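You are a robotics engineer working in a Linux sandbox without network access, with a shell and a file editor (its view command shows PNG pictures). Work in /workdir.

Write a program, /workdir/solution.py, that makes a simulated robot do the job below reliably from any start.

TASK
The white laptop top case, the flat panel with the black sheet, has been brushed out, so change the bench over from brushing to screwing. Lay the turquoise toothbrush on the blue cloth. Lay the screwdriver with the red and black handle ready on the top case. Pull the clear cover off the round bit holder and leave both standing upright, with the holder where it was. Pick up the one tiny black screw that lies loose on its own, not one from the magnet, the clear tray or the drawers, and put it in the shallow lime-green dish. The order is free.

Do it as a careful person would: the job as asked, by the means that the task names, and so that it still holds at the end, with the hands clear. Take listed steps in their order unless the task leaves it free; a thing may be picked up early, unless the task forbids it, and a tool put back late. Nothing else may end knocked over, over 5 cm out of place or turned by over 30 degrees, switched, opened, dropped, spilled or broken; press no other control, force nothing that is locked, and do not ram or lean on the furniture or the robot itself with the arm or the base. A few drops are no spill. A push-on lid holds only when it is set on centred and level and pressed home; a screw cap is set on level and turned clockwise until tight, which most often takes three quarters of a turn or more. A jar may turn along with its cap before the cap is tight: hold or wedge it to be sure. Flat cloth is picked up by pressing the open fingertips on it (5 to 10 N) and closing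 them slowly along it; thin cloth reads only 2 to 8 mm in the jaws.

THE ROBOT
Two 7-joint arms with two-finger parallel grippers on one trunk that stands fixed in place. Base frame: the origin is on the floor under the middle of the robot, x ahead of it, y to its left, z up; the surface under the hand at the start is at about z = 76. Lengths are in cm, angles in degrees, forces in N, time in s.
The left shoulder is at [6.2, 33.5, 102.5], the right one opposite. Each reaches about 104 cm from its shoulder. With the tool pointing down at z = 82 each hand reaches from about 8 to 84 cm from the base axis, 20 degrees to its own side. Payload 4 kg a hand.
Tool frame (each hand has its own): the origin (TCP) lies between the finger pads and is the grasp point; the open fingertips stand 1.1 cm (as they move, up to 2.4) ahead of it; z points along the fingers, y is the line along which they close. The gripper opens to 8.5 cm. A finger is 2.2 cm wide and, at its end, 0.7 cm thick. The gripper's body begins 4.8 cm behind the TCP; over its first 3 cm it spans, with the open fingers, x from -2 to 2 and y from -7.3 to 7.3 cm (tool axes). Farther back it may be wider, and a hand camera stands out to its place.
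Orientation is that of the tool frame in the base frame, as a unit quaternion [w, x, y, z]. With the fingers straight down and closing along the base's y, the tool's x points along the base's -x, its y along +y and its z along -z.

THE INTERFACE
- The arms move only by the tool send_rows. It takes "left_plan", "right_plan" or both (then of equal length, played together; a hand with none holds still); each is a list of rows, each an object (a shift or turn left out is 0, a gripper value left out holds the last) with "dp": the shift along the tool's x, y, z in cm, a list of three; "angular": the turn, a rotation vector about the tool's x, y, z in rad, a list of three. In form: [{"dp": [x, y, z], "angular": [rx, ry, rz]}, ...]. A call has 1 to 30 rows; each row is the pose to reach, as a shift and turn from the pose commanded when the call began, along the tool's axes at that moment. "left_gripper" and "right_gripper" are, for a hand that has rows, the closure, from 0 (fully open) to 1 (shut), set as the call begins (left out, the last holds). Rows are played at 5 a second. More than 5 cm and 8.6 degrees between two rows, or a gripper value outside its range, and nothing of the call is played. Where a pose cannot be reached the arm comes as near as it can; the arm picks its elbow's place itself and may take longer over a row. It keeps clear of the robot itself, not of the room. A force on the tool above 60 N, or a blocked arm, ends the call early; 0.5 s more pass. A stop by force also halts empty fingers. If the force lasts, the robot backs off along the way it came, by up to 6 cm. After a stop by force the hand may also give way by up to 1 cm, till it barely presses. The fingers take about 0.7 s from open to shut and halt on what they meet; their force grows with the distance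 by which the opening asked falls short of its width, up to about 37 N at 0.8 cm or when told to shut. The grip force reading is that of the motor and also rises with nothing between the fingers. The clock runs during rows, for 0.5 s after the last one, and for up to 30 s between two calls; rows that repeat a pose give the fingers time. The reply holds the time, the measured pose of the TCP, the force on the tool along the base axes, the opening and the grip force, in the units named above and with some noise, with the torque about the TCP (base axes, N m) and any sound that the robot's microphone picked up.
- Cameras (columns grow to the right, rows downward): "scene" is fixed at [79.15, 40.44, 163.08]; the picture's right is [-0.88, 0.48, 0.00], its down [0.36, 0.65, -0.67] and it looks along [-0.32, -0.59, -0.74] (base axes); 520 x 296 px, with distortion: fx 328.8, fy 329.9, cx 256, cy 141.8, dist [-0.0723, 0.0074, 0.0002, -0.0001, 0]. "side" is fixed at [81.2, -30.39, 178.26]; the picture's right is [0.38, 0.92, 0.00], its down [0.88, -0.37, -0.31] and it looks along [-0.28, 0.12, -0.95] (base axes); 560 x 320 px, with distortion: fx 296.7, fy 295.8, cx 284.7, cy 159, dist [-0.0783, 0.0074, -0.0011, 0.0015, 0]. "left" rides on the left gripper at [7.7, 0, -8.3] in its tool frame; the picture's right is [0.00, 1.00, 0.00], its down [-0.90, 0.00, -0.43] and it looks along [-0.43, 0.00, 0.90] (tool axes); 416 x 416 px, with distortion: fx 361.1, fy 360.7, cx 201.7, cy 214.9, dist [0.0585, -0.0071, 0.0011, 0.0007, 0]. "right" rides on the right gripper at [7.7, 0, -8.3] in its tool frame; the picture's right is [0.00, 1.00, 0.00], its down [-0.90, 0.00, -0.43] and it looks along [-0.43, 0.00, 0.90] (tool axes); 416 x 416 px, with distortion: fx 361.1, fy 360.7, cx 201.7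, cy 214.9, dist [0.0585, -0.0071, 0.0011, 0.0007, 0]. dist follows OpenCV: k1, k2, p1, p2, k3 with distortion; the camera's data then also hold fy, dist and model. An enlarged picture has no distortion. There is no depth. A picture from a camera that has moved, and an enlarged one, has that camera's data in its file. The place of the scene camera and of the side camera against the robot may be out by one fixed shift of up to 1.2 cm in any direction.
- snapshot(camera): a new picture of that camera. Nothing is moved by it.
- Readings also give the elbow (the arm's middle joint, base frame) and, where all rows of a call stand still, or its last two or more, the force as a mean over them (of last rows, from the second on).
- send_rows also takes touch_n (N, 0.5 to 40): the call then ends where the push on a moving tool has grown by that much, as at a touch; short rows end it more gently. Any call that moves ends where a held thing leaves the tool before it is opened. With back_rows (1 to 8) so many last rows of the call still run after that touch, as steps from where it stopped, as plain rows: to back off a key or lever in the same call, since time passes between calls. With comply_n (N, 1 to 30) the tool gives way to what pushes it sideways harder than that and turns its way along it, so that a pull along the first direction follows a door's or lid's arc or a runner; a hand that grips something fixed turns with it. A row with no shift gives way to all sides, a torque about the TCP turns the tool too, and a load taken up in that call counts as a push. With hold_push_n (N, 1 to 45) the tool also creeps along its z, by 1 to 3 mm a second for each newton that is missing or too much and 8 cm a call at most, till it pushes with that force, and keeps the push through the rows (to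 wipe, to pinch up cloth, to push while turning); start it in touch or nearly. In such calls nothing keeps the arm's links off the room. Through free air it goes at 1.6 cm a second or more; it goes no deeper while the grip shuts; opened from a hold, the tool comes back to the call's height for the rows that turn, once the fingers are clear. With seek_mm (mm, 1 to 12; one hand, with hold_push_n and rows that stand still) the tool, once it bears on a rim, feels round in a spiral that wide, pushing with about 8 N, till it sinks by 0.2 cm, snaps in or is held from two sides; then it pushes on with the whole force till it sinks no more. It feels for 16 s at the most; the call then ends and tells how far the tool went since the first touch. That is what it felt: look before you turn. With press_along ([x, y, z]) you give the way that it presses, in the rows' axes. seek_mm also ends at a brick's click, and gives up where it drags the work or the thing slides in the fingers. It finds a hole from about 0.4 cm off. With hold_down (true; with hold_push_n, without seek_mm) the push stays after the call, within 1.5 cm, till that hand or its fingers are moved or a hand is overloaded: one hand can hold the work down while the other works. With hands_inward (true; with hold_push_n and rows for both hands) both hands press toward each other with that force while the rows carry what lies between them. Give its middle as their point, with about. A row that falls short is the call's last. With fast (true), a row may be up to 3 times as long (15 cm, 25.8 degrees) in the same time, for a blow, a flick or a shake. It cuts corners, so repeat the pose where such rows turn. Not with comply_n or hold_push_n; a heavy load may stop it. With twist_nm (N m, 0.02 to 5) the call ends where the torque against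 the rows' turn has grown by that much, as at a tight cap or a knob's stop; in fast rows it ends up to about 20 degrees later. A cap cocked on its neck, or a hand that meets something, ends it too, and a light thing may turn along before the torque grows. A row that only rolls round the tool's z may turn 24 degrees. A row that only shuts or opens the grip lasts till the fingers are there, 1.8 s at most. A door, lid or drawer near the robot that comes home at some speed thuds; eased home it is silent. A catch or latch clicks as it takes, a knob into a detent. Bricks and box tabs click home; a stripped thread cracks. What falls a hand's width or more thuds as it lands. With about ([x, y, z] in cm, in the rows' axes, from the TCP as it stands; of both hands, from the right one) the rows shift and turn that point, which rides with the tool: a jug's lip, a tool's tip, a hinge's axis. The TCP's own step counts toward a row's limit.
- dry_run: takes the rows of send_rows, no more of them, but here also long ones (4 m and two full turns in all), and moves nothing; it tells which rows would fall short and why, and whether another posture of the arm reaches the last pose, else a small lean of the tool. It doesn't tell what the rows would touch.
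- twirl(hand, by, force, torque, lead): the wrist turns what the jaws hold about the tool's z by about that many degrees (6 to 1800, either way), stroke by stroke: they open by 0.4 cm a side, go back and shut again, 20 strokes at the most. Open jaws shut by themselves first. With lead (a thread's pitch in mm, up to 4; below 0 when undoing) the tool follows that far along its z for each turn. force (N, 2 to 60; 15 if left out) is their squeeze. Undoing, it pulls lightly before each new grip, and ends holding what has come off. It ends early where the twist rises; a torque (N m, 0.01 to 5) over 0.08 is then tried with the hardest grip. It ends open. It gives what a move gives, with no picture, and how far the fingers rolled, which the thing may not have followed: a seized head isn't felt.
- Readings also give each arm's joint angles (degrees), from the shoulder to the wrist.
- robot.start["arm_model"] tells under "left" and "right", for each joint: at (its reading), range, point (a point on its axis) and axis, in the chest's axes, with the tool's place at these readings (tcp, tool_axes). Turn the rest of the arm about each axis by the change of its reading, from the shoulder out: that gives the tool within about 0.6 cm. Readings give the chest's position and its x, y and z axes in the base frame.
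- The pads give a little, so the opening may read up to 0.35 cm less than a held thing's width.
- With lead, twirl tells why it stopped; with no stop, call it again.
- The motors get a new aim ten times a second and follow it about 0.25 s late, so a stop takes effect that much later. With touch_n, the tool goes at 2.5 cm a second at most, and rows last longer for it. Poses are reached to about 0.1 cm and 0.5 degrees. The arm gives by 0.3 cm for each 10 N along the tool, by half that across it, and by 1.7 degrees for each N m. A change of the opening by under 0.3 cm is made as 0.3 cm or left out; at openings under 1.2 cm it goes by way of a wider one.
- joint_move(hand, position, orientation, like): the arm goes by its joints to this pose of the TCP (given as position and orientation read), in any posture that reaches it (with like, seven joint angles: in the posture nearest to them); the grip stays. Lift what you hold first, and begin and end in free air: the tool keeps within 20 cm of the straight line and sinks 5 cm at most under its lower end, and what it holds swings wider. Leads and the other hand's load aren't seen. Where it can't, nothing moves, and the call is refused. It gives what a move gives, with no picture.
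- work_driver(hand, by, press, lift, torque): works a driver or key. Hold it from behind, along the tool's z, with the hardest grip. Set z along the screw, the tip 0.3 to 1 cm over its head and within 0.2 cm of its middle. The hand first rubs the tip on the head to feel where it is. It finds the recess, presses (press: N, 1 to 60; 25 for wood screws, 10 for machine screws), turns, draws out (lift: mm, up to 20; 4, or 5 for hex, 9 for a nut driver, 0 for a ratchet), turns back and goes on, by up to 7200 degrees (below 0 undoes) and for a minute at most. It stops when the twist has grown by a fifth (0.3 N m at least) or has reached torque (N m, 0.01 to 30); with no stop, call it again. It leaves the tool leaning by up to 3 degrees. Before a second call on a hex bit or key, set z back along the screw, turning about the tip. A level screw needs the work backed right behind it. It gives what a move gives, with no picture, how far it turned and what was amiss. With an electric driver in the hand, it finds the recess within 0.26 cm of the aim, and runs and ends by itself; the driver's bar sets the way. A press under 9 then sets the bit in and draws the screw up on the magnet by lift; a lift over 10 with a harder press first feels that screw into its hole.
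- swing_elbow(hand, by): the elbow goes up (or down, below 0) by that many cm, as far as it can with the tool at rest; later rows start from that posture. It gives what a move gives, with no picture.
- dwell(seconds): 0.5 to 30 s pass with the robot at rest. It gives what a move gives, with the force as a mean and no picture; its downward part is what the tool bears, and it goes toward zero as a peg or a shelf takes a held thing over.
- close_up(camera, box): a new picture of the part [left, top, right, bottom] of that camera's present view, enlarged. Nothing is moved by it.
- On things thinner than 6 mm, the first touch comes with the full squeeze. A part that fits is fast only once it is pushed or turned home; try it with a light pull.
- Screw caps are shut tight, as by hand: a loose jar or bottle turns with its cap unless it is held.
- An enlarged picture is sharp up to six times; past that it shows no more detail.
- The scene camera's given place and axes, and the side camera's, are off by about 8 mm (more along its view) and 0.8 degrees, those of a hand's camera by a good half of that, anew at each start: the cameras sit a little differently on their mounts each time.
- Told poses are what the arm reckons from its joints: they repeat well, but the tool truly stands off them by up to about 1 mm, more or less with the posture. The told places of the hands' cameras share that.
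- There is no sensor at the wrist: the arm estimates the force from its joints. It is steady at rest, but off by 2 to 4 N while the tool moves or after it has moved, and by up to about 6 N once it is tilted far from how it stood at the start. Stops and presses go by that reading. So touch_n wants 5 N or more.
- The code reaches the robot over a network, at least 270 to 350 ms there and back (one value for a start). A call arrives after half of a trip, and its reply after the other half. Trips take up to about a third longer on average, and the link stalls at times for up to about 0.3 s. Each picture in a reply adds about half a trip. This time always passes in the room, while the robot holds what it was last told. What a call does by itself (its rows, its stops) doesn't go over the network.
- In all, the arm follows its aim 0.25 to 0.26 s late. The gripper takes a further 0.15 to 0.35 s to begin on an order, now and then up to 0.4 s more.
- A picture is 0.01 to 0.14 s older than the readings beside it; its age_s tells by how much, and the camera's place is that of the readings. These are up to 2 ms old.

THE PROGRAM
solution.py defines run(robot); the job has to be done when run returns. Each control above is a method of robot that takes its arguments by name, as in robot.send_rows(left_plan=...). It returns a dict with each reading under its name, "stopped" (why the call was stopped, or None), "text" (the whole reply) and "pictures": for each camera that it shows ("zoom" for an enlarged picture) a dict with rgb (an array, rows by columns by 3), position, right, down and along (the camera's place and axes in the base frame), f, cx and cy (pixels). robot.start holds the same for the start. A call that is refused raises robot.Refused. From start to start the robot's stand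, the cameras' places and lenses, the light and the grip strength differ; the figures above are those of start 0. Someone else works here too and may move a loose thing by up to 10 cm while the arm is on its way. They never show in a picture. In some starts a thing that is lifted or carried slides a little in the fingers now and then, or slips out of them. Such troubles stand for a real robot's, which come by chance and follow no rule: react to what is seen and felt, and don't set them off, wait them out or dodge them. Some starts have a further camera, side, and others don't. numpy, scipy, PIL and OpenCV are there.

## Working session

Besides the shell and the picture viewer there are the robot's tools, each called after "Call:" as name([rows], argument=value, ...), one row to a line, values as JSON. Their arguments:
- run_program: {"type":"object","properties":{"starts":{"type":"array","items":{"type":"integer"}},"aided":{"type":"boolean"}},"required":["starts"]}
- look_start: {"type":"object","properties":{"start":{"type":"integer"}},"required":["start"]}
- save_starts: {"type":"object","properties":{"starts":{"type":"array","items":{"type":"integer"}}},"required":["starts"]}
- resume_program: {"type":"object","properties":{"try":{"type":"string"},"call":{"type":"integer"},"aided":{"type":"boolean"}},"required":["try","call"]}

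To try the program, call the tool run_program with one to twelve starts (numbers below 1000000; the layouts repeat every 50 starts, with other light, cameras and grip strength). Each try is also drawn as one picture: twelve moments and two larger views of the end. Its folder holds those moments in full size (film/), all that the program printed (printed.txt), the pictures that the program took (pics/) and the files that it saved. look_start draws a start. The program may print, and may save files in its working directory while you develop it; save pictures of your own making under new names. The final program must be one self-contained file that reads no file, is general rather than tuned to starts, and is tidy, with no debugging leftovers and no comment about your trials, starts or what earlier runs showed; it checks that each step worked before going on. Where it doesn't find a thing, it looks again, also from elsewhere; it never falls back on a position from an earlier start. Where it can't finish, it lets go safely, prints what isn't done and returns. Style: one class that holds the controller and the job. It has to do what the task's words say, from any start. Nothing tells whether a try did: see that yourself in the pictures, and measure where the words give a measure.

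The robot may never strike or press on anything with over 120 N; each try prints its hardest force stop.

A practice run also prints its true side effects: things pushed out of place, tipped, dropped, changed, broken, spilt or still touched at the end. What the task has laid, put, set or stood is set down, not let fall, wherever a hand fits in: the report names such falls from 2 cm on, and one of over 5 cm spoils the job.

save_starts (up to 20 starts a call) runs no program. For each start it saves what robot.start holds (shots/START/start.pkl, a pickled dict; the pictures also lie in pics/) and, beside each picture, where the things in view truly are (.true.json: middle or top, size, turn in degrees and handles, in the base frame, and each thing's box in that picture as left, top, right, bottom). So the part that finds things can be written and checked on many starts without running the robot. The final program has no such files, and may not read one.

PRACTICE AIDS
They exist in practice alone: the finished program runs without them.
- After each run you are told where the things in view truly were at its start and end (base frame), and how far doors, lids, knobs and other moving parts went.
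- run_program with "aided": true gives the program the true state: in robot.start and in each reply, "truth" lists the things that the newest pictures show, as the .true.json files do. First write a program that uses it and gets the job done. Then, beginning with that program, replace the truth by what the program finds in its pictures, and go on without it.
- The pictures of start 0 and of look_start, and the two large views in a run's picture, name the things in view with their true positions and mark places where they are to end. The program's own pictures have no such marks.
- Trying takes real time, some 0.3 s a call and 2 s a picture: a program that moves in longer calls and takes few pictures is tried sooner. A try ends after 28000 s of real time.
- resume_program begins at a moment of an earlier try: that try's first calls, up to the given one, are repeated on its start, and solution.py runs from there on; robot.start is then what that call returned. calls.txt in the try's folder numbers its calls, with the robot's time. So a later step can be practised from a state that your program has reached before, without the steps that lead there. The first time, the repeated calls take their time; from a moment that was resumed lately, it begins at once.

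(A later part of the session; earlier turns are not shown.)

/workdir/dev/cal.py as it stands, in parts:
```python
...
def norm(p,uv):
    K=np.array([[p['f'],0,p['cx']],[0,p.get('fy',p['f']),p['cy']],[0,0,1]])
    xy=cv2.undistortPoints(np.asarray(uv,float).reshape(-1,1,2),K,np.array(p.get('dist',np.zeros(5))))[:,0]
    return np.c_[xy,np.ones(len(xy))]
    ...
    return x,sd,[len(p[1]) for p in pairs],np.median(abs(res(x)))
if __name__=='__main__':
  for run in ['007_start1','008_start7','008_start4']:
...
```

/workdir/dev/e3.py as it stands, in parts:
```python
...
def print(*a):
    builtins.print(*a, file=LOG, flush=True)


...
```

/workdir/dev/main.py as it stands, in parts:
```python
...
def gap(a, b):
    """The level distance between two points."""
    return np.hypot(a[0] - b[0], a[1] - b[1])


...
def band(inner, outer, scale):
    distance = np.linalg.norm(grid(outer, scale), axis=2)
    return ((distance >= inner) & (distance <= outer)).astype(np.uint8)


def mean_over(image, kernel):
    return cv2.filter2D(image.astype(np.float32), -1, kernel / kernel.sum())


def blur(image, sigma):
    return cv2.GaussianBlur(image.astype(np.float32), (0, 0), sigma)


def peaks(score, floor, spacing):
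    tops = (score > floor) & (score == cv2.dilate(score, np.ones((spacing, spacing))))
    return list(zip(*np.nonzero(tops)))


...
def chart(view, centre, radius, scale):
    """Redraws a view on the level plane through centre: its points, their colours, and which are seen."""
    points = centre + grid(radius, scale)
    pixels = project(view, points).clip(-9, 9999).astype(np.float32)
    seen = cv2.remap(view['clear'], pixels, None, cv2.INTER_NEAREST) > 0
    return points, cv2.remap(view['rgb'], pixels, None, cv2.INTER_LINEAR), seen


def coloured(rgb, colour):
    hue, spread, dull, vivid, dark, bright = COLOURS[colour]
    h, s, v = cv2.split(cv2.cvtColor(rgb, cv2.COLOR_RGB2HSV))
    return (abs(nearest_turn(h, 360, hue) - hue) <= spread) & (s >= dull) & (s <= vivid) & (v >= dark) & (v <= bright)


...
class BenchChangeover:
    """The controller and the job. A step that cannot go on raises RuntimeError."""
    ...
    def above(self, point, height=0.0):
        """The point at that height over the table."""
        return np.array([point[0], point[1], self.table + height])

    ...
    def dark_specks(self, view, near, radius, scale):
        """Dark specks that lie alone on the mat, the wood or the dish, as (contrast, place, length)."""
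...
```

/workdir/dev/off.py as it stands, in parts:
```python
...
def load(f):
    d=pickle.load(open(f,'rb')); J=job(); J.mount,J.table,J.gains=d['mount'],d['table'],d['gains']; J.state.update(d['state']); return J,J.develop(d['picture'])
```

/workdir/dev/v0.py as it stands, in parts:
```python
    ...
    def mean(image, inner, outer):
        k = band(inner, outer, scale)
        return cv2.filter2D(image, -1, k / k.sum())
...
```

```bash
cd /workdir; sed -n 400,800p dev/main.py
```

```text
        self.rest('left')
        self.rest('right')
        turned = [(self.outward('right', 8, 50, 31), (8 + turn, 0, 0)) for turn in (80, -80)]
        over = [self.viewpoint('right', self.outward('right', *place), 50) for place in SURVEY]
        pictures = [self.robot.start['pictures']['right']]
        for pose in turned + over:
            self.move('right', *pose)
            pictures.append(self.snapshot())
        self.calibrate(pictures)
        self.balance(pictures[-len(over):])
        self.overviews = [self.develop(picture) for picture in pictures[-len(over):]]

    # ---- Finding things ----

    def fit_shape(self, view, name, near, radius, headings=None):
        """Fits a flat thing's patches. Returns its middle, heading, the fit and the share that is in view."""
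        height, symmetry, patches = SHAPES[name]
        size = max(np.hypot(max(-start, end), half) for _, start, end, half in patches)
        middle = self.above(near, height)
        headings = np.arange(0, symmetry, 6) if headings is None else headings
        for scale in (32 / size, 96 / size):
            points, rgb, seen = chart(view, middle, radius + size, scale)
            offsets = grid(size, scale)
            votes = {patch[0]: (2 * coloured(rgb, patch[0]) - 1) * seen for patch in patches}
            soft = {colour: blur(vote, 1.2) for colour, vote in votes.items()}
            trials = []
            for heading in headings:
                masks = stencils(patches, heading, offsets)
                score = sum(cv2.matchTemplate(soft[c], mask / mask.sum(), cv2.TM_CCORR) for c, mask in masks.items())
                trials.append((score.max(), np.unravel_index(score.argmax(), score.shape), heading, masks))
            _, (i, j), heading, masks = max(trials, key=lambda trial: trial[0])
            n = len(offsets)
            middle, radius, headings = points[i + n // 2, j + n // 2], min(radius, size / 10), heading + np.arange(-4, 5)
        cast = [votes[colour][i:i + n, j:j + n][mask > 0] for colour, mask in masks.items()]
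        fit = min((vote > 0).sum() / max((vote != 0).sum(), 1) for vote in cast)
        return middle, heading, fit, min((vote != 0).mean() for vote in cast)

    def fit_circles(self, view, circles, near, radius, foot=0.0):
        """Fits a standing round thing, sector by sector. Returns its place on the table and the fit."""
        scale, margin, score = 18, 3, 0
        for height, bright, darker, contrast in circles:
            points, rgb, seen = chart(view, self.above(near, foot + height), radius + margin, scale)
            light = np.where(seen, np.log(rgb[..., 1] + rgb[..., 2] + 0.1), np.float32('nan'))
            window, middle = (len(light) - 2 * margin * scale,) * 2, (len(light) - 1) / 2
            for sector in np.arange(0, 360, 6).reshape(12, -1):
                line, *sides = [np.mean([cv2.getRectSubPix(light, window, tuple(middle + unit(a)[1::-1] * r * scale))
                                         for a in sector], axis=0) for r in (bright, *darker)]
                score += np.nan_to_num((line - np.max(sides, axis=0)) / contrast).clip(0, 1) / 12 / len(circles)
        i, j = np.unravel_index((score + blur(score, 3)).argmax(), score.shape)
        return self.above(points[i + margin * scale, j + margin * scale]), score[i, j]

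    def standing_cover(self, view, near, foot):
        """The cover's place if it stands near there, that high over the table, in the present view; else None."""
        view = self.enlarge(view, self.above(near, foot + 5), 6)
        place, fit = self.fit_circles(view, COVER_CIRCLES, near, 3, foot)
        _, rival = self.fit_circles(view, COVER_CIRCLES, near, 3, COVER_SEAT - foot)
        return place if fit > max(0.46, rival) else None

    def dark_specks(self, view, near, radius, scale):
        """Dark specks that lie alone on the mat, the wood or the dish, as (contrast, place, length)."""
        points, rgb, seen = chart(view, self.above(near, 0.45), radius, scale)
        value = np.where(seen, rgb.max(2), 1)
        around = band(0.6, 1.5, scale)
        core, ground = blur(value, 0.1 * scale), cv2.erode(blur(value, 0.15 * scale), around)
        smooth = blur(rgb, 0.15 * scale)
        bare = ~seen | coloured(smooth, 'grey') | coloured(smooth, 'wood') | coloured(smooth, 'lime')
        alone = (mean_over(bare, around) > 0.7) & (mean_over(coloured(rgb, 'orange'), around) < 0.01)
        contrast = (1 - core / (ground + 0.01)) * alone * (mean_over(seen, band(0, 0.45, scale)) > 0.99)
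        specks, n = [], int(0.8 * scale)
        for i, j in peaks(contrast[n:-n, n:-n], 0.2, scale + 1):
            patch, at = np.s_[i:i + 2 * n + 1, j:j + 2 * n + 1], (i + n, j + n)
            dark = blur(value[patch], 0.05 * scale) < 0.7 * core[at] + 0.3 * ground[at]
            labels = cv2.connectedComponents(dark.astype(np.uint8))[1]
            speck = points[patch][labels == labels[n, n]]
            length = 2 * cv2.minEnclosingCircle(speck[:, :2].astype(np.float32))[1]
            specks.append((contrast[at], speck.mean(0), length))
        return specks

    def pale_discs(self, view):
        """Pale patches of the bit holder's size amid bare wood, as (score, place)."""
        scale = 5
        points, rgb, seen = chart(view, self.above(view['eye'], 3), 36, scale)
        pallor = 2 * np.log(rgb[..., 2] + 0.03) - np.log(rgb[..., 0] + 0.03)
        wood, around = coloured(rgb, 'wood') & seen, band(3, 6, scale)
        share = mean_over(wood, around)
        ground = mean_over(pallor * wood, around) / np.maximum(share, 0.01)
        core = cv2.erode(blur(np.where(seen & ~coloured(rgb, 'blue'), pallor, -3), 0.3 * scale), band(0, 1.4, scale))
        score = np.clip(core - ground, 0, 1.2) * share**2
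        return [(score[at], points[at]) for at in peaks(score, 0.12, 6 * scale + 1)]

    def candidates(self, name, views):
        """The likeliest places of a thing in some views, the best first."""
        rated = []
        for view in views:
            if name in SHAPES:
                middle, _, fit, share = self.fit_shape(view, name, view['eye'], 32)
                rated += [(fit * share, middle)] * bool(fit > 0.45 and share > 0.15)
            elif name == 'screw':
                rated += [(contrast - 2 * max(length - 0.42, 0), place)
                          for contrast, place, length in self.dark_specks(view, view['eye'], 32, 12)
                          if not self.within('top case', place)]
            else:
                rated += self.pale_discs(view)
        places = [place for _, place in sorted(rated, key=lambda entry: -entry[0])]
        return [place for k, place in enumerate(places) if all(gap(place, other) > 1 for other in places[:k])][:4]

    def confirm(self, name, view, near):
        """Makes sure of a thing at about this place in the present view. Returns (place, heading) or None."""
        if name in SHAPES:
            view = self.enlarge(view, near, 11) if name in LOADS else view
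            middle, heading, fit, share = self.fit_shape(view, name, near, 3)
            return (middle, heading) if fit > 0.6 and share > 0.15 else None
        if name == 'screw':
            for contrast, place, length in self.dark_specks(self.enlarge(view, near, 3), near, 2.5, 30):
                if contrast > 0.29 and 0.33 < length < 0.62:
                    return place, None
            return None
        place, fit = self.fit_circles(view, HOLDER_CIRCLES, near, 2.5)
        cover = self.standing_cover(view, near, 0)
        if name == 'cover':
            return None if cover is None else (cover, None)
        return (place, None) if fit > 0.7 and cover is None else None

    def sight(self, name, point):
        view = self.look_at(point)
        views = [view, self.enlarge(view, self.above(point), 10)] if name == 'screw' else [view]
        return next(filter(None, (self.confirm(name, view, near) for near in self.candidates(name, views))), None)

    def locate(self, name):
        """Finds a thing afresh: first where it was last seen, then from all round. Ends looking down on it."""
        likely = [self.places[name][0]] if name in self.places else self.candidates(name, self.overviews)
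        for point in likely + [self.outward('right', *place) for place in SURVEY + FURTHER_VIEWS]:
            found = self.sight(name, point)
            if found and gap(found[0], point) > 4:
                found = self.sight(name, found[0])
            if found:
                self.places[name] = found
                return found[0]
        raise RuntimeError(f'the {name} was not found')

    # ---- The screw, the screwdriver and the toothbrush ----

    def holds(self, name):
        least, most = LOADS[name]['widths']
        return least < self.width('right') < most

    def nearest_side(self, bed, point):
        """How far a point lies outside a bed, as that was last seen, and the heading square onto that side."""
        (centre, turn), (_, _, half_length, half_width) = self.places[bed], SHAPES[bed][2][0]
        sides = zip((0, 90, 180, 270), (half_length, half_width) * 2)
        return max(((centre - point) @ unit(turn + side) - half, turn + side) for side, half in sides)

    def within(self, bed, point):
        return bed in self.places and self.nearest_side(bed, point)[0] < 0

    def lies_on(self, name, bed):
        middle, heading = self.places[name]
        return all(self.within(bed, middle + end * LOADS[name]['half'] * unit(heading or 0)) for end in (-1, 1))

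    def taking_pose(self, name, back, lean, roll):
        """The pose to pinch a thing in. A screw close to the dish is taken with the edge of the pads."""
        middle, heading = self.places[name]
        bearing = self.bearing('right', middle)
        if name == 'screw':
            room, toward = self.nearest_side('dish', middle)
            heading, back = (toward, 0.8) if room < 2.2 else (bearing, 0.0)
        attitude = (nearest_turn(heading, 180, bearing), lean, roll)
        return pinch_place(self.above(middle - back * unit(heading)), attitude, 1), attitude

    def laying_pose(self, bed, back, lean):
        (centre, turn), (floor, across, angle) = self.places[bed], BEDS[bed]
        middle = self.above(centre + across * unit(turn + 90), floor)
        attitude = (nearest_turn(turn + angle, 90, self.bearing('right', middle)), lean, 0)
        return pinch_place(middle - back * unit(attitude[0]), attitude, 1), attitude

    def choose_tilt(self, name, bed, back):
        """A lean and roll with which the hand can both take a thing and lay it level on its bed."""
        for roll in (0, 10, -10, 20, -20):
            for lean in LOADS[name]['leans']:
                poses = self.taking_pose(name, back, lean, roll), self.laying_pose(bed, 0, lean)
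                if all(self.reaches('right', position + CARRY_HEIGHT * UP, attitude) for position, attitude in poses):
                    return lean, roll
        raise RuntimeError(f'the {name} or the {bed} is out of reach')

    def take(self, name, back, lean, roll):
        """Checks from close by that a thing is still there, and picks it up. Returns whether it is held."""
        opening = LOADS[name]['opening']
        self.grip('right', opening)
        contact, attitude = self.taking_pose(name, back, lean, roll)
        self.travel('right', contact + 4.5 * UP, attitude)
        found = self.confirm(name, self.look(), self.places[name][0])
        if not found or gap(found[0], self.places[name][0]) > 1.5:
            return False
        self.places[name] = found
        contact, attitude = self.taking_pose(name, back, lean, roll)
        self.travel('right', contact + 3 * UP, attitude, step=1)
        self.touch_down('right', contact, LOADS[name]['ease'])
        self.grip('right', 0)
        if not self.holds(name):
            self.grip('right', opening)
            return False
        self.lift('right', CARRY_HEIGHT)
        return self.holds(name)

    def carry(self, name, contact, attitude):
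        """Takes a held thing low over the bench to a place. Returns whether it got there."""
        stopped = self.move('right', contact + CARRY_HEIGHT * UP, attitude, step=2)
        self.places[name] = (self.pose('right')[0], None)
        if stopped and self.holds(name):
            raise RuntimeError(f'the {name} could not be carried: {stopped}')
        return self.holds(name)

    def bed_in_place(self, bed):
        """Whether a bed, seen past the loaded hand, still is where it was found."""
        view, (centre, turn) = self.look(), self.places[bed]
        stays = self.fit_shape(view, bed, centre, 0.6, [turn])[2]
        place, _, moved, _ = self.fit_shape(view, bed, centre, 6, [turn])
        return stays > 0.4 and (gap(place, centre) < 2 or moved < stays + 0.05)

    def transfer(self, name, bed, back):
        lean, roll = self.choose_tilt(name, bed, back)
        if not self.take(name, back, lean, roll):
            return
        origin = self.taking_pose(name, back, lean, roll)
        back *= np.sign(unit(origin[1][0]) @ unit(self.places[name][1] or 0))
        contact, attitude = self.laying_pose(bed, back, lean)
        if not self.carry(name, contact, attitude):
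            return
        if self.bed_in_place(bed):
            self.let_go('right', contact, LOADS[name]['ease'])
        elif self.carry(name, *origin):
            self.let_go('right', origin[0], LOADS[name]['ease'])

    def deliver(self, name, bed):
        """Sees to it that a thing lies on its bed. Returns whether it already did."""
        for attempt in range(ATTEMPTS + 1):
            self.locate(bed)
            self.locate(name)
            if self.lies_on(name, bed):
                return attempt == 0
            if attempt < ATTEMPTS:
                self.transfer(name, bed, LOADS[name]['back'] * (1, 1, 1.7, 0.4)[attempt])
        raise RuntimeError(f'the {name} does not lie on the {bed}')

    # ---- The bit holder and its cover ----

    def free_spot(self, view, holder, heading):
        """A place on bare wood beside the holder, on the left hand's side of it."""
        scale, radius = 3, 20
        points, rgb, seen = chart(view, holder, radius, scale)
        free = (coloured(blur(rgb, 1), 'wood') & seen) | (np.linalg.norm(points - holder, axis=2) < 5.5)
        room = cv2.distanceTransform(cv2.medianBlur(free.astype(np.uint8), 7), cv2.DIST_L2, 5) / scale
        for needed in (5, 3.5):
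            for distance in (8.7, 11, 14):
                for turn in (30, 15, 45, 0, -20, -40, -60, -80):
                    offset = -distance * unit(heading + turn)
                    if room[tuple(np.round((offset[:2] + radius) * scale).astype(int))] > needed:
                        return holder + offset
        raise RuntimeError('there is no free place for the cover')

    def hold_holder(self, holder, pull_heading):
        """Grips the holder's foot, under the cover, with the right hand. Returns whether it is held."""
        for turn in (125, 140, 110, 155, 170):
            attitude = (pull_heading + turn, 63, 0)
            contact = pinch_place(holder + 0.4 * unit(attitude[0]), attitude, HOLDER_WIDTH)
            outside = contact - 7 * unit(attitude[0])
            if self.reaches('right', contact, attitude) and self.reaches('right', outside + 16 * UP, attitude):
                break
        else:
            raise RuntimeError('the bit holder is out of reach')
        for height in (16, 4):
            self.travel('right', outside + height * UP, attitude)
            place = self.standing_cover(self.look(), holder, COVER_SEAT)
            if place is None or gap(place, holder) > 0.7:
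                return False
        if self.move('right', contact + 0.8 * UP, attitude, step=0.5, touch_n=8):
            return False
        self.grip('right', HOLDER_WIDTH + 1.2)
        self.touch_down('right', contact, 0.3)
        self.grip('right', HOLDER_WIDTH + 0.4)
        self.grip('right', 0)
        return abs(self.width('right') - HOLDER_WIDTH) < 0.4

    def move_cover(self, holder, heading, spot):
        """Pulls the cover straight up with the left hand and stands it on the table."""
        attitude = (heading, 65, 0)
        offset = COVER_GRIP_HEIGHT * UP - 0.6 * tool_axes(attitude)[:, 2]
        seated = holder + COVER_SEAT * UP + offset
        self.travel('left', seated - 9 * unit(heading) + 10 * UP, attitude)
        self.travel('left', seated - 6 * unit(heading), attitude)
        if self.move('left', seated, attitude, step=0.5, touch_n=8):
            return
        self.grip('left', COVER_WIDTH + 0.4)
        self.grip('left', COVER_WIDTH - 0.7)
        for position, step in ((seated + UP, 0.1), (seated + COVER_LIFT * UP, 0.5)):
            stopped = self.move('left', position, attitude, step)
            if stopped or abs(self.width('right') - HOLDER_WIDTH) > 0.4:
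                self.let_go('left', seated)
                return
        self.places['cover'] = (spot, None)
        if not self.move('left', spot + offset + (COVER_SEAT + COVER_LIFT) * UP, attitude, step=1.5):
            self.let_go('left', spot + offset)

    def uncover(self):
        """Sees to it that holder and cover stand apart. Returns whether they already did."""
        for attempt in range(ATTEMPTS + 1):
            holder = self.locate('bit holder')
            view = self.look()
            place = self.standing_cover(view, holder, COVER_SEAT)
            if place is None:
                self.locate('cover')
                return attempt == 0
            if attempt < ATTEMPTS:
                heading = self.bearing('left', place)
                spot = self.free_spot(view, place, heading)
                if self.hold_holder(place, heading):
                    self.move_cover(place, heading, spot)
                self.free_hands()
        raise RuntimeError('the cover is still on the holder')

    # ---- The job ----

    def free_hands(self):
        """Lets go of everything where it is, and brings both hands clear of the bench."""
        for hand in ('left', 'right'):
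            position = self.pose(hand)[0]
            if position[2] < self.table + 20:
                self.let_go(hand, self.above(position, 2.5))
                self.clear_away(hand)
                self.rest(hand)

    def attempt(self, title, step, undone):
        """Runs a step and keeps book of what is undone. Returns whether it was found done already."""
        try:
            settled = step()
        except (RuntimeError, self.robot.Refused) as trouble:
            undone[title] = trouble
            self.free_hands()
            return False
        undone.pop(title, None)
        return settled

    def run(self):
        """Goes through the steps till a whole round finds nothing left to do."""
        steps = {
            'lay the screwdriver on the top case': lambda: self.deliver('screwdriver', 'top case'),
            'lay the toothbrush on the cloth': lambda: self.deliver('toothbrush', 'cloth'),
            'put the screw in the dish': lambda: self.deliver('screw', 'dish'),
            'stand the cover beside the bit holder': self.uncover,
        }
        undone = dict.fromkeys(steps, 'it was not begun')
        try:
            self.survey()
            for _ in range(ROUNDS):
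                if all([self.attempt(title, step, undone) for title, step in steps.items()]):
                    break
        except (RuntimeError, self.robot.Refused) as trouble:
            print(f'Stopped: {trouble}.')
        for title, trouble in undone.items():
            print(f'Not done: {title} ({trouble}).')
        if not undone:
            print('The bench is changed over.')


def run(robot):
    BenchChangeover(robot).run()
```

```bash
cd /workdir; cat dev/off.py; ls runs/019_start4 | grep -E 'v08[0-4]'; ls runs/019_start1 | grep -E 'v08[0-5]'; cat /tmp/t7.py; awk 'length>120{print FILENAME": "FNR": "length}' dev/main.py
```

```text
import pickle,glob,types,numpy as np,cv2,data
from main import *
import main
np.set_printoptions(precision=2,suppress=True,linewidth=200)
START=pickle.load(open('/workdir/shots/1/start.pkl','rb'))
def job(): return BenchChangeover(types.SimpleNamespace(start=START))
def old(run):
    J=job(); x=data.cal(run); J.mount=x[:6]; J.table=x[6]; J.balance(data.pics(run,'survey'))
    def V(*names):
        out=[]
        for n in names:
            for p in data.pics(run,n):
                J.state.update(p['state']); v=J.develop(p); v['truth']={t['name']:t for t in p['truth']}; out.append(v)
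        return out
    return J,V
def load(f):
    d=pickle.load(open(f,'rb')); J=job(); J.mount,J.table,J.gains=d['mount'],d['table'],d['gains']; J.state.update(d['state']); return J,J.develop(d['picture'])
v081_-35.pkl
v082_-35.pkl
v083_-35.pkl
v084_-35.pkl
v082_-40.pkl
v083_-40.pkl
v084_-40.pkl
v085_-40.pkl
import sys,re; sys.path.insert(0,'/workdir/dev')
from off import *
TRUE={'013_start1':[(73.05,-43),(67.6,-42.5),(67.7,-42.25),(61.3,-37)],'013_start3':[(68.1,-38.1),(62.95,-38),(56.5,-33.9)],'013_start10':[(77.9,-37.9),(72.4,-35.5),(65.9,-31.2)]}
T,F=[],[]
for d in sorted(glob.glob('/workdir/runs/01[23]_*')):
    L=open(d+'/log.txt').read(); k=d.split('/')[-1]
    for m in re.finditer(r'#(\d+) dark_specks \(view \[(.*?)\] 2.50',L):
            f=glob.glob(f'{d}/v{int(m[1]):03d}_*.pkl'); J,v=load(f[0]); near=np.array(m[2].split(),float)
            for c,p,l in J.dark_specks(v,near,2.5,30):
                t=any(gap(p,q)<0.5 for q in TRUE[k]) if k in TRUE else gap(p,near)<0.5
                (T if t else F).append((k,m[1],p[:2],np.array([c,l])))
    s=np.array(re.search(r'locate \(screw\)  -> \[(.*?)\]',L)[1].split(),float); tc=np.array(re.search(r'locate \(top case\)  -> \[(.*?)\]',L)[1].split(),float)
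    o=[]
    for f in glob.glob(d+'/v017*'):
        J,v=load(f); J.places['top case']=(tc,-3)
        o+=[(round(float(c-2*max(l-.42,0)),2),round(l,2),round(gap(p,s))) for c,p,l in J.dark_specks(v,v['eye'],32,12) if not J.within('top case',p)]
    print(k,sorted(o)[::-1][:5])
print(len(T),len(F))
for t in T:
    if t[3][0]<0.3 or not .38<t[3][1]<.57: print('T',*t)
for t in F:
    if t[3][0]>0.22 and t[3][1]<.7: print('F',*t)
dev/main.py: 234: 121
dev/main.py: 432: 121
```

```bash
cd /workdir; cat dev/x4.py; cat dev/wrap.py; cat /tmp/v.py; cat /tmp/scr.sh
```

```text
class X(BenchChangeover):
    def carry(self, name, contact, attitude):
        if self.drops:
            self.move('right', self.above(self.home + [*self.drops.pop(0), 0], 5.8), step=2)
            self.lift('right', -1)
            self.grip('right', 2); self.grip('right', 0)
            self.places[name] = (self.pose('right')[0], None)
            return False
        return super().carry(name, contact, attitude)

    def take(self, name, *a):
        p = self.places[name][0]
        r = super().take(name, *a)
        print(self.robot.n, 'take', np.round(p - self.home, 1)[:2], 'room %.1f' % self.nearest_side('dish', p)[0], r, self.width('right'))
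        return r

    def run(self):
        self.survey()
        self.locate('top case')
        self.home = self.locate('screw')
        self.drops = [(-4, 2.5), (-11.2, 3), (-11.5, 7), (-16, 2.3), (-11.4, 10)]
        undone = {}
        for _ in range(3):
            self.attempt('screw', lambda: self.deliver('screw', 'dish'), undone)
            print(undone)
            if not undone: break


def run(robot):
    X(Tap(robot)).run()


import pickle, time, functools, traceback
np.set_printoptions(precision=2, suppress=True, linewidth=250)
LOG = open('log.txt', 'w')


def show(x):
    if isinstance(x, dict): return 'view' if 'eye' in x else str(x)
    if isinstance(x, (list, tuple)): return '(' + ' '.join(show(y) for y in x) + ')' if x is not COVER_CIRCLES and x is not HOLDER_CIRCLES else 'C%d' % len(x)
    if isinstance(x, (float, np.floating)): return '%.2f' % x
    if isinstance(x, str): return x[:90]
    return str(x)


class Tap:
    def __init__(self, robot):
        self.r = robot; self.start = robot.start; self.Refused = robot.Refused; self.n = 0

    def __getattr__(self, k):
        def f(**a):
            self.n += 1
            r = getattr(self.r, k)(**a)
            if r.get('heard'): print('   HEARD', r['heard'], file=LOG)
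            return r
        return f


def logged(name):
    f = getattr(BenchChangeover, name)
    def g(self, *a, **k):
        try:
            r = f(self, *a, **k)
        except Exception as e:
            print('RAISE', name, repr(e), file=LOG, flush=True); raise
        extra = ''
        if name in ('move', 'grip', 'rest'):
            h = a[0]; s = self.state
            extra = f"at {self.pose(h)[0]} F {s[h + '_ft_force']} w {self.width(h)} j {np.round(s[h + '_joint angles']).astype(int)} t {s['clock']}"
        if name == 'develop':
            pickle.dump(dict(picture=a[0], mount=self.mount, table=self.table, gains=self.gains, state={k: v for k, v in self.state.items() if k != 'pictures'}), open(f'v{self.robot.n:03d}_{a[0]["position"][1]:.0f}.pkl', 'wb'))
            return r
        if name in ('fit_shape', 'dark_specks') and a[-2] == 32 if name == 'dark_specks' else name == 'fit_shape' and a[3] == 32: return r
        if name in ('calibrate', 'balance'): a = (); extra = show((self.mount, self.table, self.gains * 200))
        print(f'#{self.robot.n}', name, show(a), k or '', '->', show(r), extra, file=LOG, flush=True)
        return r
    setattr(BenchChangeover, name, g)


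for _n in list(vars(BenchChangeover)):
    if _n[0] != '_' and _n not in 'pose attitude width bearing above outward reaches travel lift viewpoint snapshot look look_at enlarge clear_away holds taking_pose laying_pose run within nearest_side attempt pale_discs sight touch_down let_go'.split():
        logged(_n)


def run(robot):
    BenchChangeover(Tap(robot)).run()
import sys,pickle,cv2,numpy as np
out=sys.argv[1]; size=int(sys.argv[2]); cols=int(sys.argv[3]); ims=[]
for f in sys.argv[4:]:
    im=pickle.load(open(f,'rb'))['picture']['rgb'][...,::-1]
    im=cv2.resize(im,(size,size),interpolation=cv2.INTER_CUBIC).copy()
    cv2.putText(im,f.split('/')[-2][4:]+' '+f.split('/')[-1][:4],(5,18),0,0.6,(0,255,255),2); ims.append(im)
while len(ims)%cols: ims.append(ims[0]*0)
cv2.imwrite(out,np.vstack([np.hstack(ims[i:i+cols]) for i in range(0,len(ims),cols)]))
fs=""; for d in /workdir/runs/$1_*; do n=$(grep -E "^#[0-9]+ locate \(screw\)" $d/log.txt | tail -1 | sed -E 's/^#([0-9]+).*/\1/'); fs="$fs $(ls $d/v$(printf %03d $n)_*)"; done; python3 /tmp/v.py /tmp/a.png 200 6 $fs
```

```bash
cd /workdir; cat > /tmp/t8.py <<'E'
import sys,re; sys.path.insert(0,'/workdir/dev')
from off import *
def dbg(self, view, near, radius, scale, p):
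        points, rgb, seen = chart(view, self.above(near, 0.45), radius, scale)
        value = np.where(seen, rgb.max(2), 1)
        around = band(0.6, 1.5, scale)
        core, ground = blur(value, 0.1 * scale), cv2.erode(blur(value, 0.15 * scale), around)
        smooth = blur(rgb, 0.15 * scale)
        bare = ~seen | coloured(smooth, 'grey') | coloured(smooth, 'wood') | coloured(smooth, 'lime')
        b=mean_over(bare, around); o=mean_over(coloured(rgb, 'orange'), around)
        c=(1 - core / (ground + 0.01))
        m=np.linalg.norm(points[...,:2]-p,axis=2)<1.5
        i,j=np.unravel_index(np.where(m,c,-9).argmax(),c.shape)
        print(points[i,j],'c',c[i,j],'core',core[i,j],'ground',ground[i,j],'bare',b[i,j],'orange',o[i,j])
        n=3*scale
        return cv2.resize((rgb[i-n:i+n,j-n:j+n,::-1]*200).clip(0,255).astype(np.uint8),(300,300))
ims=[]
for f,p in (('019_start4/v081_-35',(66.7,-35)),('019_start4/v082_-35',(66.7,-35)),('019_start1/v082_-40',(61.8,-40)),('019_start1/v083_-40',(61.8,-40))):
    J,v=load('/workdir/runs/'+f+'.pkl')
    print(f,v['focal'])
    ims.append(dbg(J,v,v['eye'],32,12,np.array(p)))
    ims.append(dbg(J,v,np.array([*p,76]),5,30,np.array(p)))
    print(sorted([(round(float(c),2),round(l,2),tuple(np.round(q[:2],1))) for c,q,l in J.dark_specks(v,v['eye'],32,12)])[::-1][:8])
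cv2.imwrite('/tmp/a.png',np.vstack([np.hstack(ims[:4]),np.hstack(ims[4:])]))
E
python3 /tmp/t8.py
```

```text
019_start4/v081_-35 [361.1 360.7]
[ 66.25 -35.33  76.52] c 0.023302376 core 0.31642738 ground 0.31397682 bare 0.9905661 orange 0.0
[ 66.3  -35.3   76.52] c 0.02521038 core 0.31175378 ground 0.30981648 bare 0.99215835 orange 0.0
[(0.56, 0.63, (np.float64(86.8), np.float64(-13.3))), (0.35, 0.98, (np.float64(86.7), np.float64(-55.9))), (0.29, 1.56, (np.float64(89.7), np.float64(-58.4))), (0.22, 1.12, (np.float64(52.6), np.float64(-47.4)))]
019_start4/v082_-35 [875.2 875.2]
[ 66.25 -35.33  76.52] c 0.17039448 core 0.24655458 ground 0.28719497 bare 0.9941038 orange 0.0
[ 66.27 -35.3   76.52] c 0.16375536 core 0.24282165 ground 0.28037155 bare 0.9934653 orange 0.0
[]
019_start1/v082_-40 [361.1 360.7]
[ 61.71 -40.05  76.29] c -0.06941807 core 0.3163884 ground 0.285851 bare 0.9964623 orange 0.0
[ 61.7  -40.03  76.29] c -0.06380093 core 0.31086457 ground 0.28222063 bare 0.99589247 orange 0.0
[(0.32, 0.87, (np.float64(81.1), np.float64(-53.0))), (0.28, 1.68, (np.float64(69.2), np.float64(-54.7))), (0.25, 0.73, (np.float64(80.5), np.float64(-62.2))), (0.22, 1.01, (np.float64(65.9), np.float64(-62.3))), (0.22, 0.98, (np.float64(82.1), np.float64(-60.7))), (0.22, 0.65, (np.float64(49.9), np.float64(-38.8)))]
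019_start1/v083_-40 [865.4 865.4]
[ 61.8  -40.05  76.29] c 0.123811305 core 0.25136223 ground 0.2768814 bare 1.0 orange 0.0
[ 61.77 -40.03  76.29] c 0.118257046 core 0.24396081 ground 0.2666802 bare 0.9998133 orange 0.0
[]
```

View /tmp/a.png

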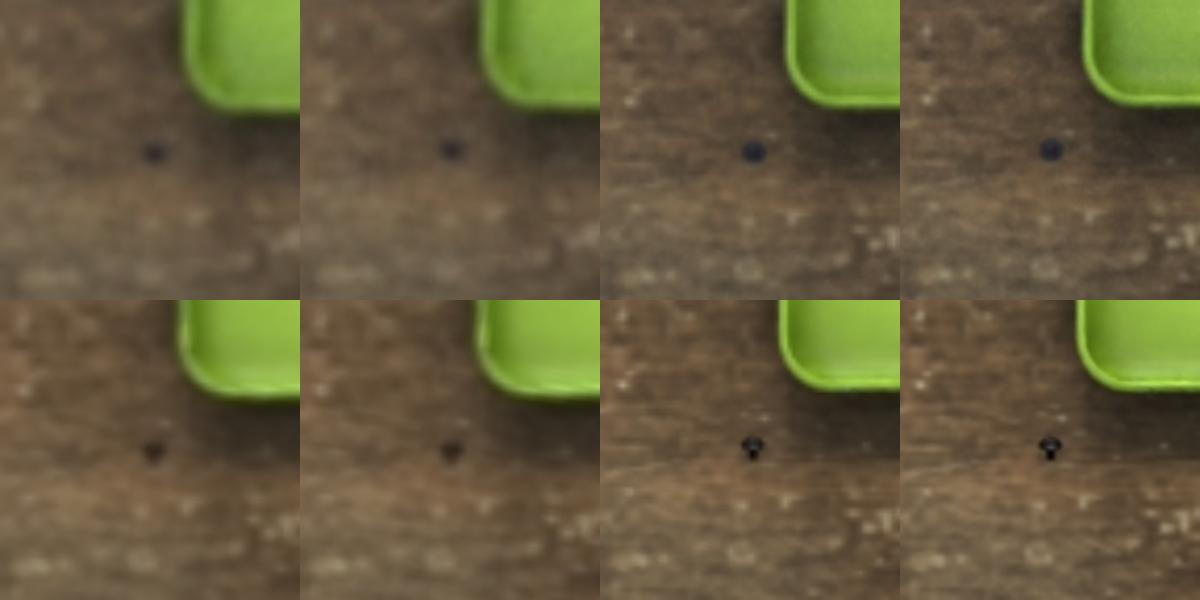

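```bash
cd /workdir; cat > /tmp/t9.py <<'E'
import sys,re; sys.path.insert(0,'/workdir/dev')
from off import *
from multiprocessing import Pool
cv2.setNumThreads(1)
def specks2(self, view, near, radius, scale):
        points, rgb, seen = chart(view, self.above(near, 0.45), radius, scale)
        value = np.where(seen, rgb[..., :2].max(2), 1)
        around, smooth = band(0.6, 1.5, scale), blur(rgb, 0.15 * scale)
        wood = coloured(smooth, 'wood')
        core, soft = blur(value, 0.1 * scale), blur(value, 0.15 * scale)
        ground = np.minimum(cv2.erode(soft, band(0.55, 0.7, scale)), cv2.erode(np.where(wood, 1, soft), around))
        bare = ~seen | wood | coloured(smooth, 'grey') | coloured(smooth, 'lime')
        alone = (mean_over(bare, around) > 0.7) & (mean_over(coloured(rgb, 'orange'), around) < 0.01)
        contrast = (1 - core / (ground + 0.01)) * alone * (mean_over(seen, band(0, 0.45, scale)) > 0.99)
        specks, n = [], int(0.8 * scale)
        for i, j in peaks(contrast[n:-n, n:-n], 0.2, scale + 1):
            patch, at = np.s_[i:i + 2 * n + 1, j:j + 2 * n + 1], (i + n, j + n)
            dark = blur(value[patch], 0.05 * scale) < 0.7 * core[at] + 0.3 * ground[at]
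            labels = cv2.connectedComponents(dark.astype(np.uint8))[1]
            speck = points[patch][labels == labels[n, n]]
            length = 2 * cv2.minEnclosingCircle(speck[:, :2].astype(np.float32))[1]
            specks.append((contrast[at], speck.mean(0), length))
        return specks
for f,p in (('019_start4/v081_-35',(66.7,-35)),('019_start4/v082_-35',(66.7,-35)),('019_start1/v082_-40',(61.8,-40)),('019_start1/v083_-40',(61.8,-40))):
    J,v=load('/workdir/runs/'+f+'.pkl')
    print(f,sorted([(round(float(c),2),round(l,2),np.round(q[:2],1).tolist()) for c,q,l in specks2(J,v,v['eye'],32,12)])[::-1][:6])
    print('   ',[(round(float(c),2),round(l,2),np.round(q[:2],1).tolist()) for c,q,l in specks2(J,v,np.array([*p,76]),2.5,30)])
BenchChangeover.dark_specks=specks2
exec(open('/tmp/t7.py').read())
E
python3 /tmp/t9.py; echo ---- OLD; python3 /tmp/t7.py | tail -20
```

```text
019_start4/v081_-35 [(0.56, 0.6, [86.8, -13.3]), (0.34, 1.58, [89.7, -58.4]), (0.33, 0.98, [86.7, -55.9]), (0.31, 0.51, [85.1, -43.9]), (0.21, 1.08, [52.6, -47.4]), (0.2, 0.84, [64.0, -34.9])]
    []
019_start4/v082_-35 [(0.33, 0.3, [66.3, -35.3])]
    [(0.32, 0.33, [66.3, -35.3])]
019_start1/v082_-40 [(0.33, 0.53, [80.4, -48.8]), (0.32, 0.87, [81.1, -53.0]), (0.3, 1.68, [69.2, -54.7]), (0.25, 0.73, [80.5, -62.2]), (0.24, 0.4, [61.7, -40.0]), (0.21, 1.0, [65.9, -62.3])]
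    [(0.23, 0.42, [61.7, -40.0])]
019_start1/v083_-40 [(0.43, 0.4, [61.7, -40.0]), (0.2, 0.92, [55.3, -39.7])]
    [(0.44, 0.45, [61.7, -40.0])]
012_start0 [(0.39, 0.37, 0), (0.29, 0.37, 0), (0.25, 0.43, 17), (0.18, 0.43, 60), (0.15, 0.45, 52)]
012_start1 [(0.46, 0.37, 0), (0.4, 0.34, 0), (0.26, 0.43, 30), (0.22, 0.26, 54), (0.21, 0.32, 57)]
012_start10 [(0.62, 0.36, 0), (0.53, 0.35, 0), (0.42, 0.28, 49), (0.25, 0.43, 10), (0.17, 0.45, 8)]
012_start11 [(0.37, 0.37, 0), (0.3, 0.34, 0), (0.25, 0.53, 9), (0.24, 0.43, 30), (0.22, 0.35, 50)]
012_start12 [(0.37, 0.46, 54), (0.32, 0.37, 0), (0.28, 0.34, 55), (0.27, 0.36, 0), (0.26, 0.45, 31)]
012_start14 [(0.6, 0.34, 0), (0.48, 0.34, 0), (0.25, 0.43, 55), (0.22, 0.43, 57), (0.18, 0.45, 8)]
012_start15 [(0.41, 0.34, 0), (0.34, 0.35, 0), (0.34, 0.34, 48), (0.32, 0.37, 50), (0.26, 0.42, 55)]
012_start16 []
012_start17 [(0.39, 0.37, 0), (0.39, 0.37, 0), (0.25, 0.37, 30), (0.24, 0.46, 11), (0.21, 0.53, 53)]
012_start3 [(0.41, 0.34, 0), (0.39, 0.37, 0), (0.2, 0.3, 50), (0.19, 0.53, 9), (0.18, 0.46, 10)]
012_start4 [(0.36, 0.34, 0), (0.32, 0.42, 50), (0.31, 0.32, 0), (0.25, 0.45, 50), (0.22, 0.35, 54)]
012_start7 [(0.48, 0.36, 0), (0.43, 0.32, 0), (0.31, 0.37, 30), (0.29, 0.3, 51), (0.25, 0.31, 50)]
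013_start1 [(0.48, 0.37, 0), (0.39, 0.37, 0), (0.27, 0.49, 54), (0.25, 0.45, 30), (0.21, 0.31, 50)]
013_start10 [(0.62, 0.36, 0), (0.53, 0.37, 0), (0.2, 0.46, 10), (0.17, 0.45, 33), (0.17, 0.45, 8)]
013_start3 [(0.44, 0.37, 0), (0.39, 0.38, 0), (0.24, 0.43, 37), (0.08, 0.53, 9), (0.05, 0.65, 9)]
118 111
T 013_start10 122 [ 66.04 -31.07] [0.23 0.29]
T 013_start10 166 [ 66.11 -31.05] [0.25 0.27]
T 013_start10 245 [ 66.14 -31.04] [0.27 0.28]
T 013_start10 325 [ 66.09 -31.01] [0.27 0.28]
F 013_start1 30 [ 81.73 -43.46] [0.25 0.66]
F 013_start10 30 [ 86.66 -38.38] [0.22 0.65]
F 013_start10 35 [67.59 -7.51] [0.34 0.66]
F 013_start10 107 [ 90.6  -48.18] [0.26 0.63]
F 013_start10 115 [ 85.14 -43.67] [0.37 0.63]
F 013_start10 134 [81.64 10.39] [0.22 0.68]
F 013_start10 144 [ 85.13 -43.69] [0.36 0.63]
F 013_start10 146 [ 90.57 -48.19] [0.24 0.65]
F 013_start10 167 [ 86.63 -38.18] [0.34 0.69]
F 013_start10 187 [ 86.64 -38.38] [0.23 0.64]
F 013_start10 207 [ 86.62 -38.38] [0.22 0.66]
F 013_start10 223 [ 85.15 -43.67] [0.36 0.64]
F 013_start10 224 [ 90.6  -48.17] [0.25 0.63]
F 013_start10 244 [ 86.65 -38.15] [0.32 0.69]
F 013_start10 264 [ 86.65 -38.39] [0.24 0.66]
F 013_start10 272 [ 85.15 -43.68] [0.37 0.63]
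F 013_start10 286 [ 86.62 -38.39] [0.24 0.63]
F 013_start10 303 [ 85.13 -43.69] [0.36 0.64]
F 013_start10 324 [ 86.63 -38.13] [0.27 0.69]
F 013_start10 344 [ 86.61 -38.38] [0.23 0.66]
F 013_start10 353 [ 85.15 -43.69] [0.37 0.62]
F 013_start3 35 [ 77.01 -38.14] [0.4  0.68]
F 013_start3 43 [ 76.91 -38.39] [0.35 0.68]
---- OLD
F 013_start1 30 [ 81.74 -43.46] [0.28 0.68]
F 013_start10 30 [ 86.67 -38.38] [0.27 0.66]
F 013_start10 35 [67.59 -7.52] [0.35 0.66]
F 013_start10 107 [ 90.6  -48.18] [0.28 0.63]
F 013_start10 115 [ 85.15 -43.67] [0.24 0.49]
F 013_start10 130 [ 86.62 -38.4 ] [0.23 0.66]
F 013_start10 144 [ 85.13 -43.69] [0.24 0.49]
F 013_start10 187 [ 86.64 -38.39] [0.26 0.65]
F 013_start10 207 [ 86.62 -38.39] [0.25 0.66]
F 013_start10 223 [ 85.16 -43.67] [0.24 0.51]
F 013_start10 235 [ 86.64 -38.39] [0.26 0.66]
F 013_start10 264 [ 86.65 -38.4 ] [0.27 0.66]
F 013_start10 272 [ 85.15 -43.67] [0.24 0.5 ]
F 013_start10 286 [ 86.62 -38.4 ] [0.27 0.64]
F 013_start10 303 [ 85.14 -43.69] [0.23 0.51]
F 013_start10 324 [ 86.63 -38.12] [0.3  0.69]
F 013_start10 344 [ 86.61 -38.39] [0.26 0.66]
F 013_start10 353 [ 85.15 -43.69] [0.24 0.48]
F 013_start3 30 [ 76.87 -38.51] [0.24 0.67]
F 013_start3 43 [ 76.91 -38.39] [0.38 0.69]
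```

```bash
cd /workdir; python3 /tmp/v.py /tmp/a.png 300 4 runs/013_start10/v115* runs/013_start10/v107* runs/013_start10/v167* runs/013_start10/v122* runs/013_start10/v035* runs/013_start10/v114* runs/013_start3/v035* runs/013_start10/v166*
```

```text
(no output)
```

View /tmp/a.png

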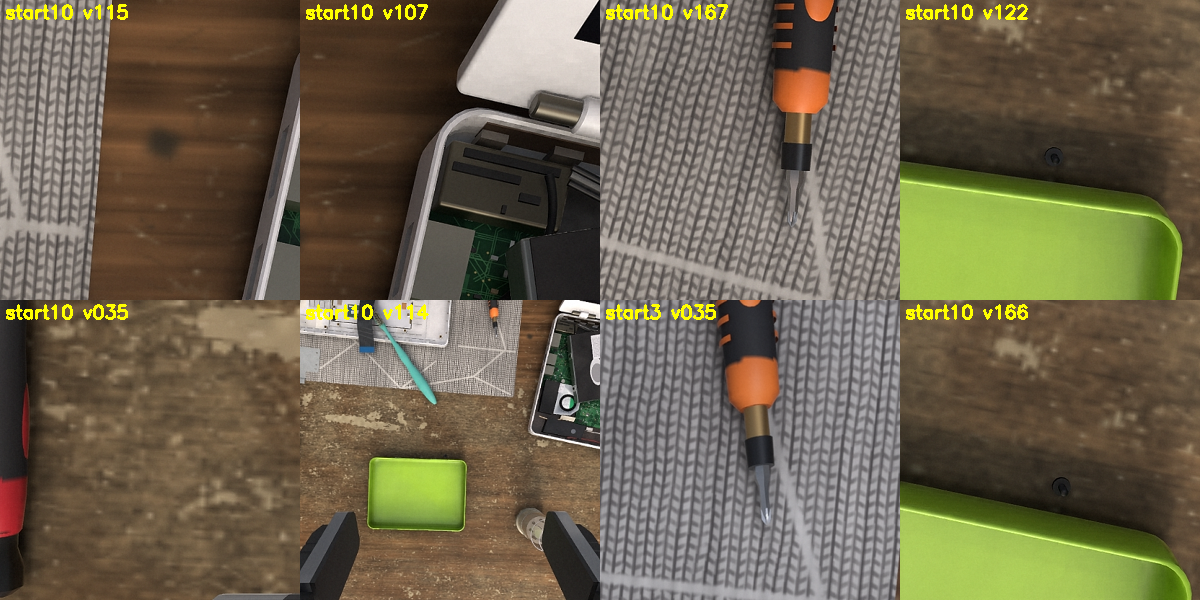

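```bash
cd /workdir; grep -hE "locate \(screw\)|confirm \(screw" runs/01[789]_*/log.txt | grep -v None | awk '{$1="";print}' | sed -E 's/.*-> //' | sort | uniq | head -0; ls runs | tail -40 | tr '\n' ' '; cat > /tmp/t10.py <<'E'
import sys,re; sys.path.insert(0,'/workdir/dev')
from off import *
from multiprocessing import Pool
cv2.setNumThreads(1)
def specks2(self, view, near, radius, scale, r0=0.4, r1=0.55, sc=0.1, sg=0.1):
        points, rgb, seen = chart(view, self.above(near, 0.45), radius, scale)
        value = np.where(seen, rgb[..., :2].max(2), 1)
        around, smooth = band(0.6, 1.5, scale), blur(rgb, 0.15 * scale)
        wood = coloured(smooth, 'wood')
        core, soft = blur(value, sc * scale), blur(value, 0.15 * scale)
        ground = np.minimum(cv2.erode(blur(value, sg*scale), band(r0, r1, scale)), cv2.erode(np.where(wood, 1, soft), around))
        bare = ~seen | wood | coloured(smooth, 'grey') | coloured(smooth, 'lime')
        alone = (mean_over(bare, around) > 0.7) & (mean_over(coloured(rgb, 'orange'), around) < 0.01)
        contrast = (1 - core / (ground + 0.01)) * alone * (mean_over(seen, band(0, 0.45, scale)) > 0.99)
        specks, n = [], int(0.8 * scale)
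        for i, j in peaks(contrast[n:-n, n:-n], 0.2, scale + 1):
            patch, at = np.s_[i:i + 2 * n + 1, j:j + 2 * n + 1], (i + n, j + n)
            dark = blur(value[patch], 0.05 * scale) < 0.7 * core[at] + 0.3 * ground[at]
            labels = cv2.connectedComponents(dark.astype(np.uint8))[1]
            speck = points[patch][labels == labels[n, n]]
            length = 2 * cv2.minEnclosingCircle(speck[:, :2].astype(np.float32))[1]
            specks.append((contrast[at], speck.mean(0), length))
        return specks
def one(d):
    out=[]
    try: L=open(d+'/log.txt').read()
    except: return out
    k=d.split('/')[-1]
    for m in re.finditer(r'#(\d+) dark_specks \(view \[(.*?)\] 2.50',L):
            f=glob.glob(f'{d}/v{int(m[1]):03d}_*.pkl'); J,v=load(f[0]); near=np.array(m[2].split(),float)
            old=J.dark_specks(v,near,2.5,30)
            new=specks2(J,v,near,2.5,30)
            for c,p,l in new+[(0,p,0) for c,p,l in old if all(gap(p,q)>0.3 for _,q,_ in new)]:
                o=[(a,b) for a,q,b in old if gap(p,q)<0.3]+[(0,0)]
                out.append((k,m[1],p,c,l,*o[0],chart(v,p,1.2,40)[1]))
    return out
if __name__=='__main__':
    R=sum(Pool(8).map(one,sorted(glob.glob('/workdir/runs/01[2-9]_*'))),[])
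    pickle.dump(R,open('/tmp/R.pkl','wb')); print(len(R))
    S=[r for r in R if (r[3]>0.24 and r[4]<0.7) or (r[5]>0.29 and 0.33<r[6]<0.62)]
    S=[r for r in S if not (r[3]>0.42 and 0.33<r[4]<0.55 and r[5]>0.29 and 0.33<r[6]<0.62)]
    S.sort(key=lambda r:r[3]); print(len(S))
    ims=[]
    for r in S[:150]:
        im=(r[-1][...,::-1]*220).clip(0,255).astype(np.uint8).copy()
        cv2.putText(im,'%.2f %.2f'%(r[3],r[4]),(2,12),0,0.45,(0,255,255),1); cv2.putText(im,'%.2f %.2f'%(r[5],r[6]),(2,92),0,0.45,(255,255,0),1); ims.append(im)
    while len(ims)%14: ims.append(ims[0]*0)
    cv2.imwrite('/tmp/a.png',np.vstack([np.hstack(ims[i:i+14]) for i in range(0,len(ims),14)]))
E
python3 /tmp/t10.py
```

```text
010_start8 011_start2 011_start5 012_start0 012_start1 012_start10 012_start11 012_start12 012_start14 012_start15 012_start16 012_start17 012_start3 012_start4 012_start7 013_start1 013_start10 013_start3 014_start19 014_start21 014_start22 014_start24 014_start25 014_start26 014_start27 014_start28 014_start29 014_start30 014_start31 014_start32 016_start0 016_start1 016_start4 017_start1 017_start32 018_start1 018_start32 019_start1 019_start12 019_start4 486
45
```

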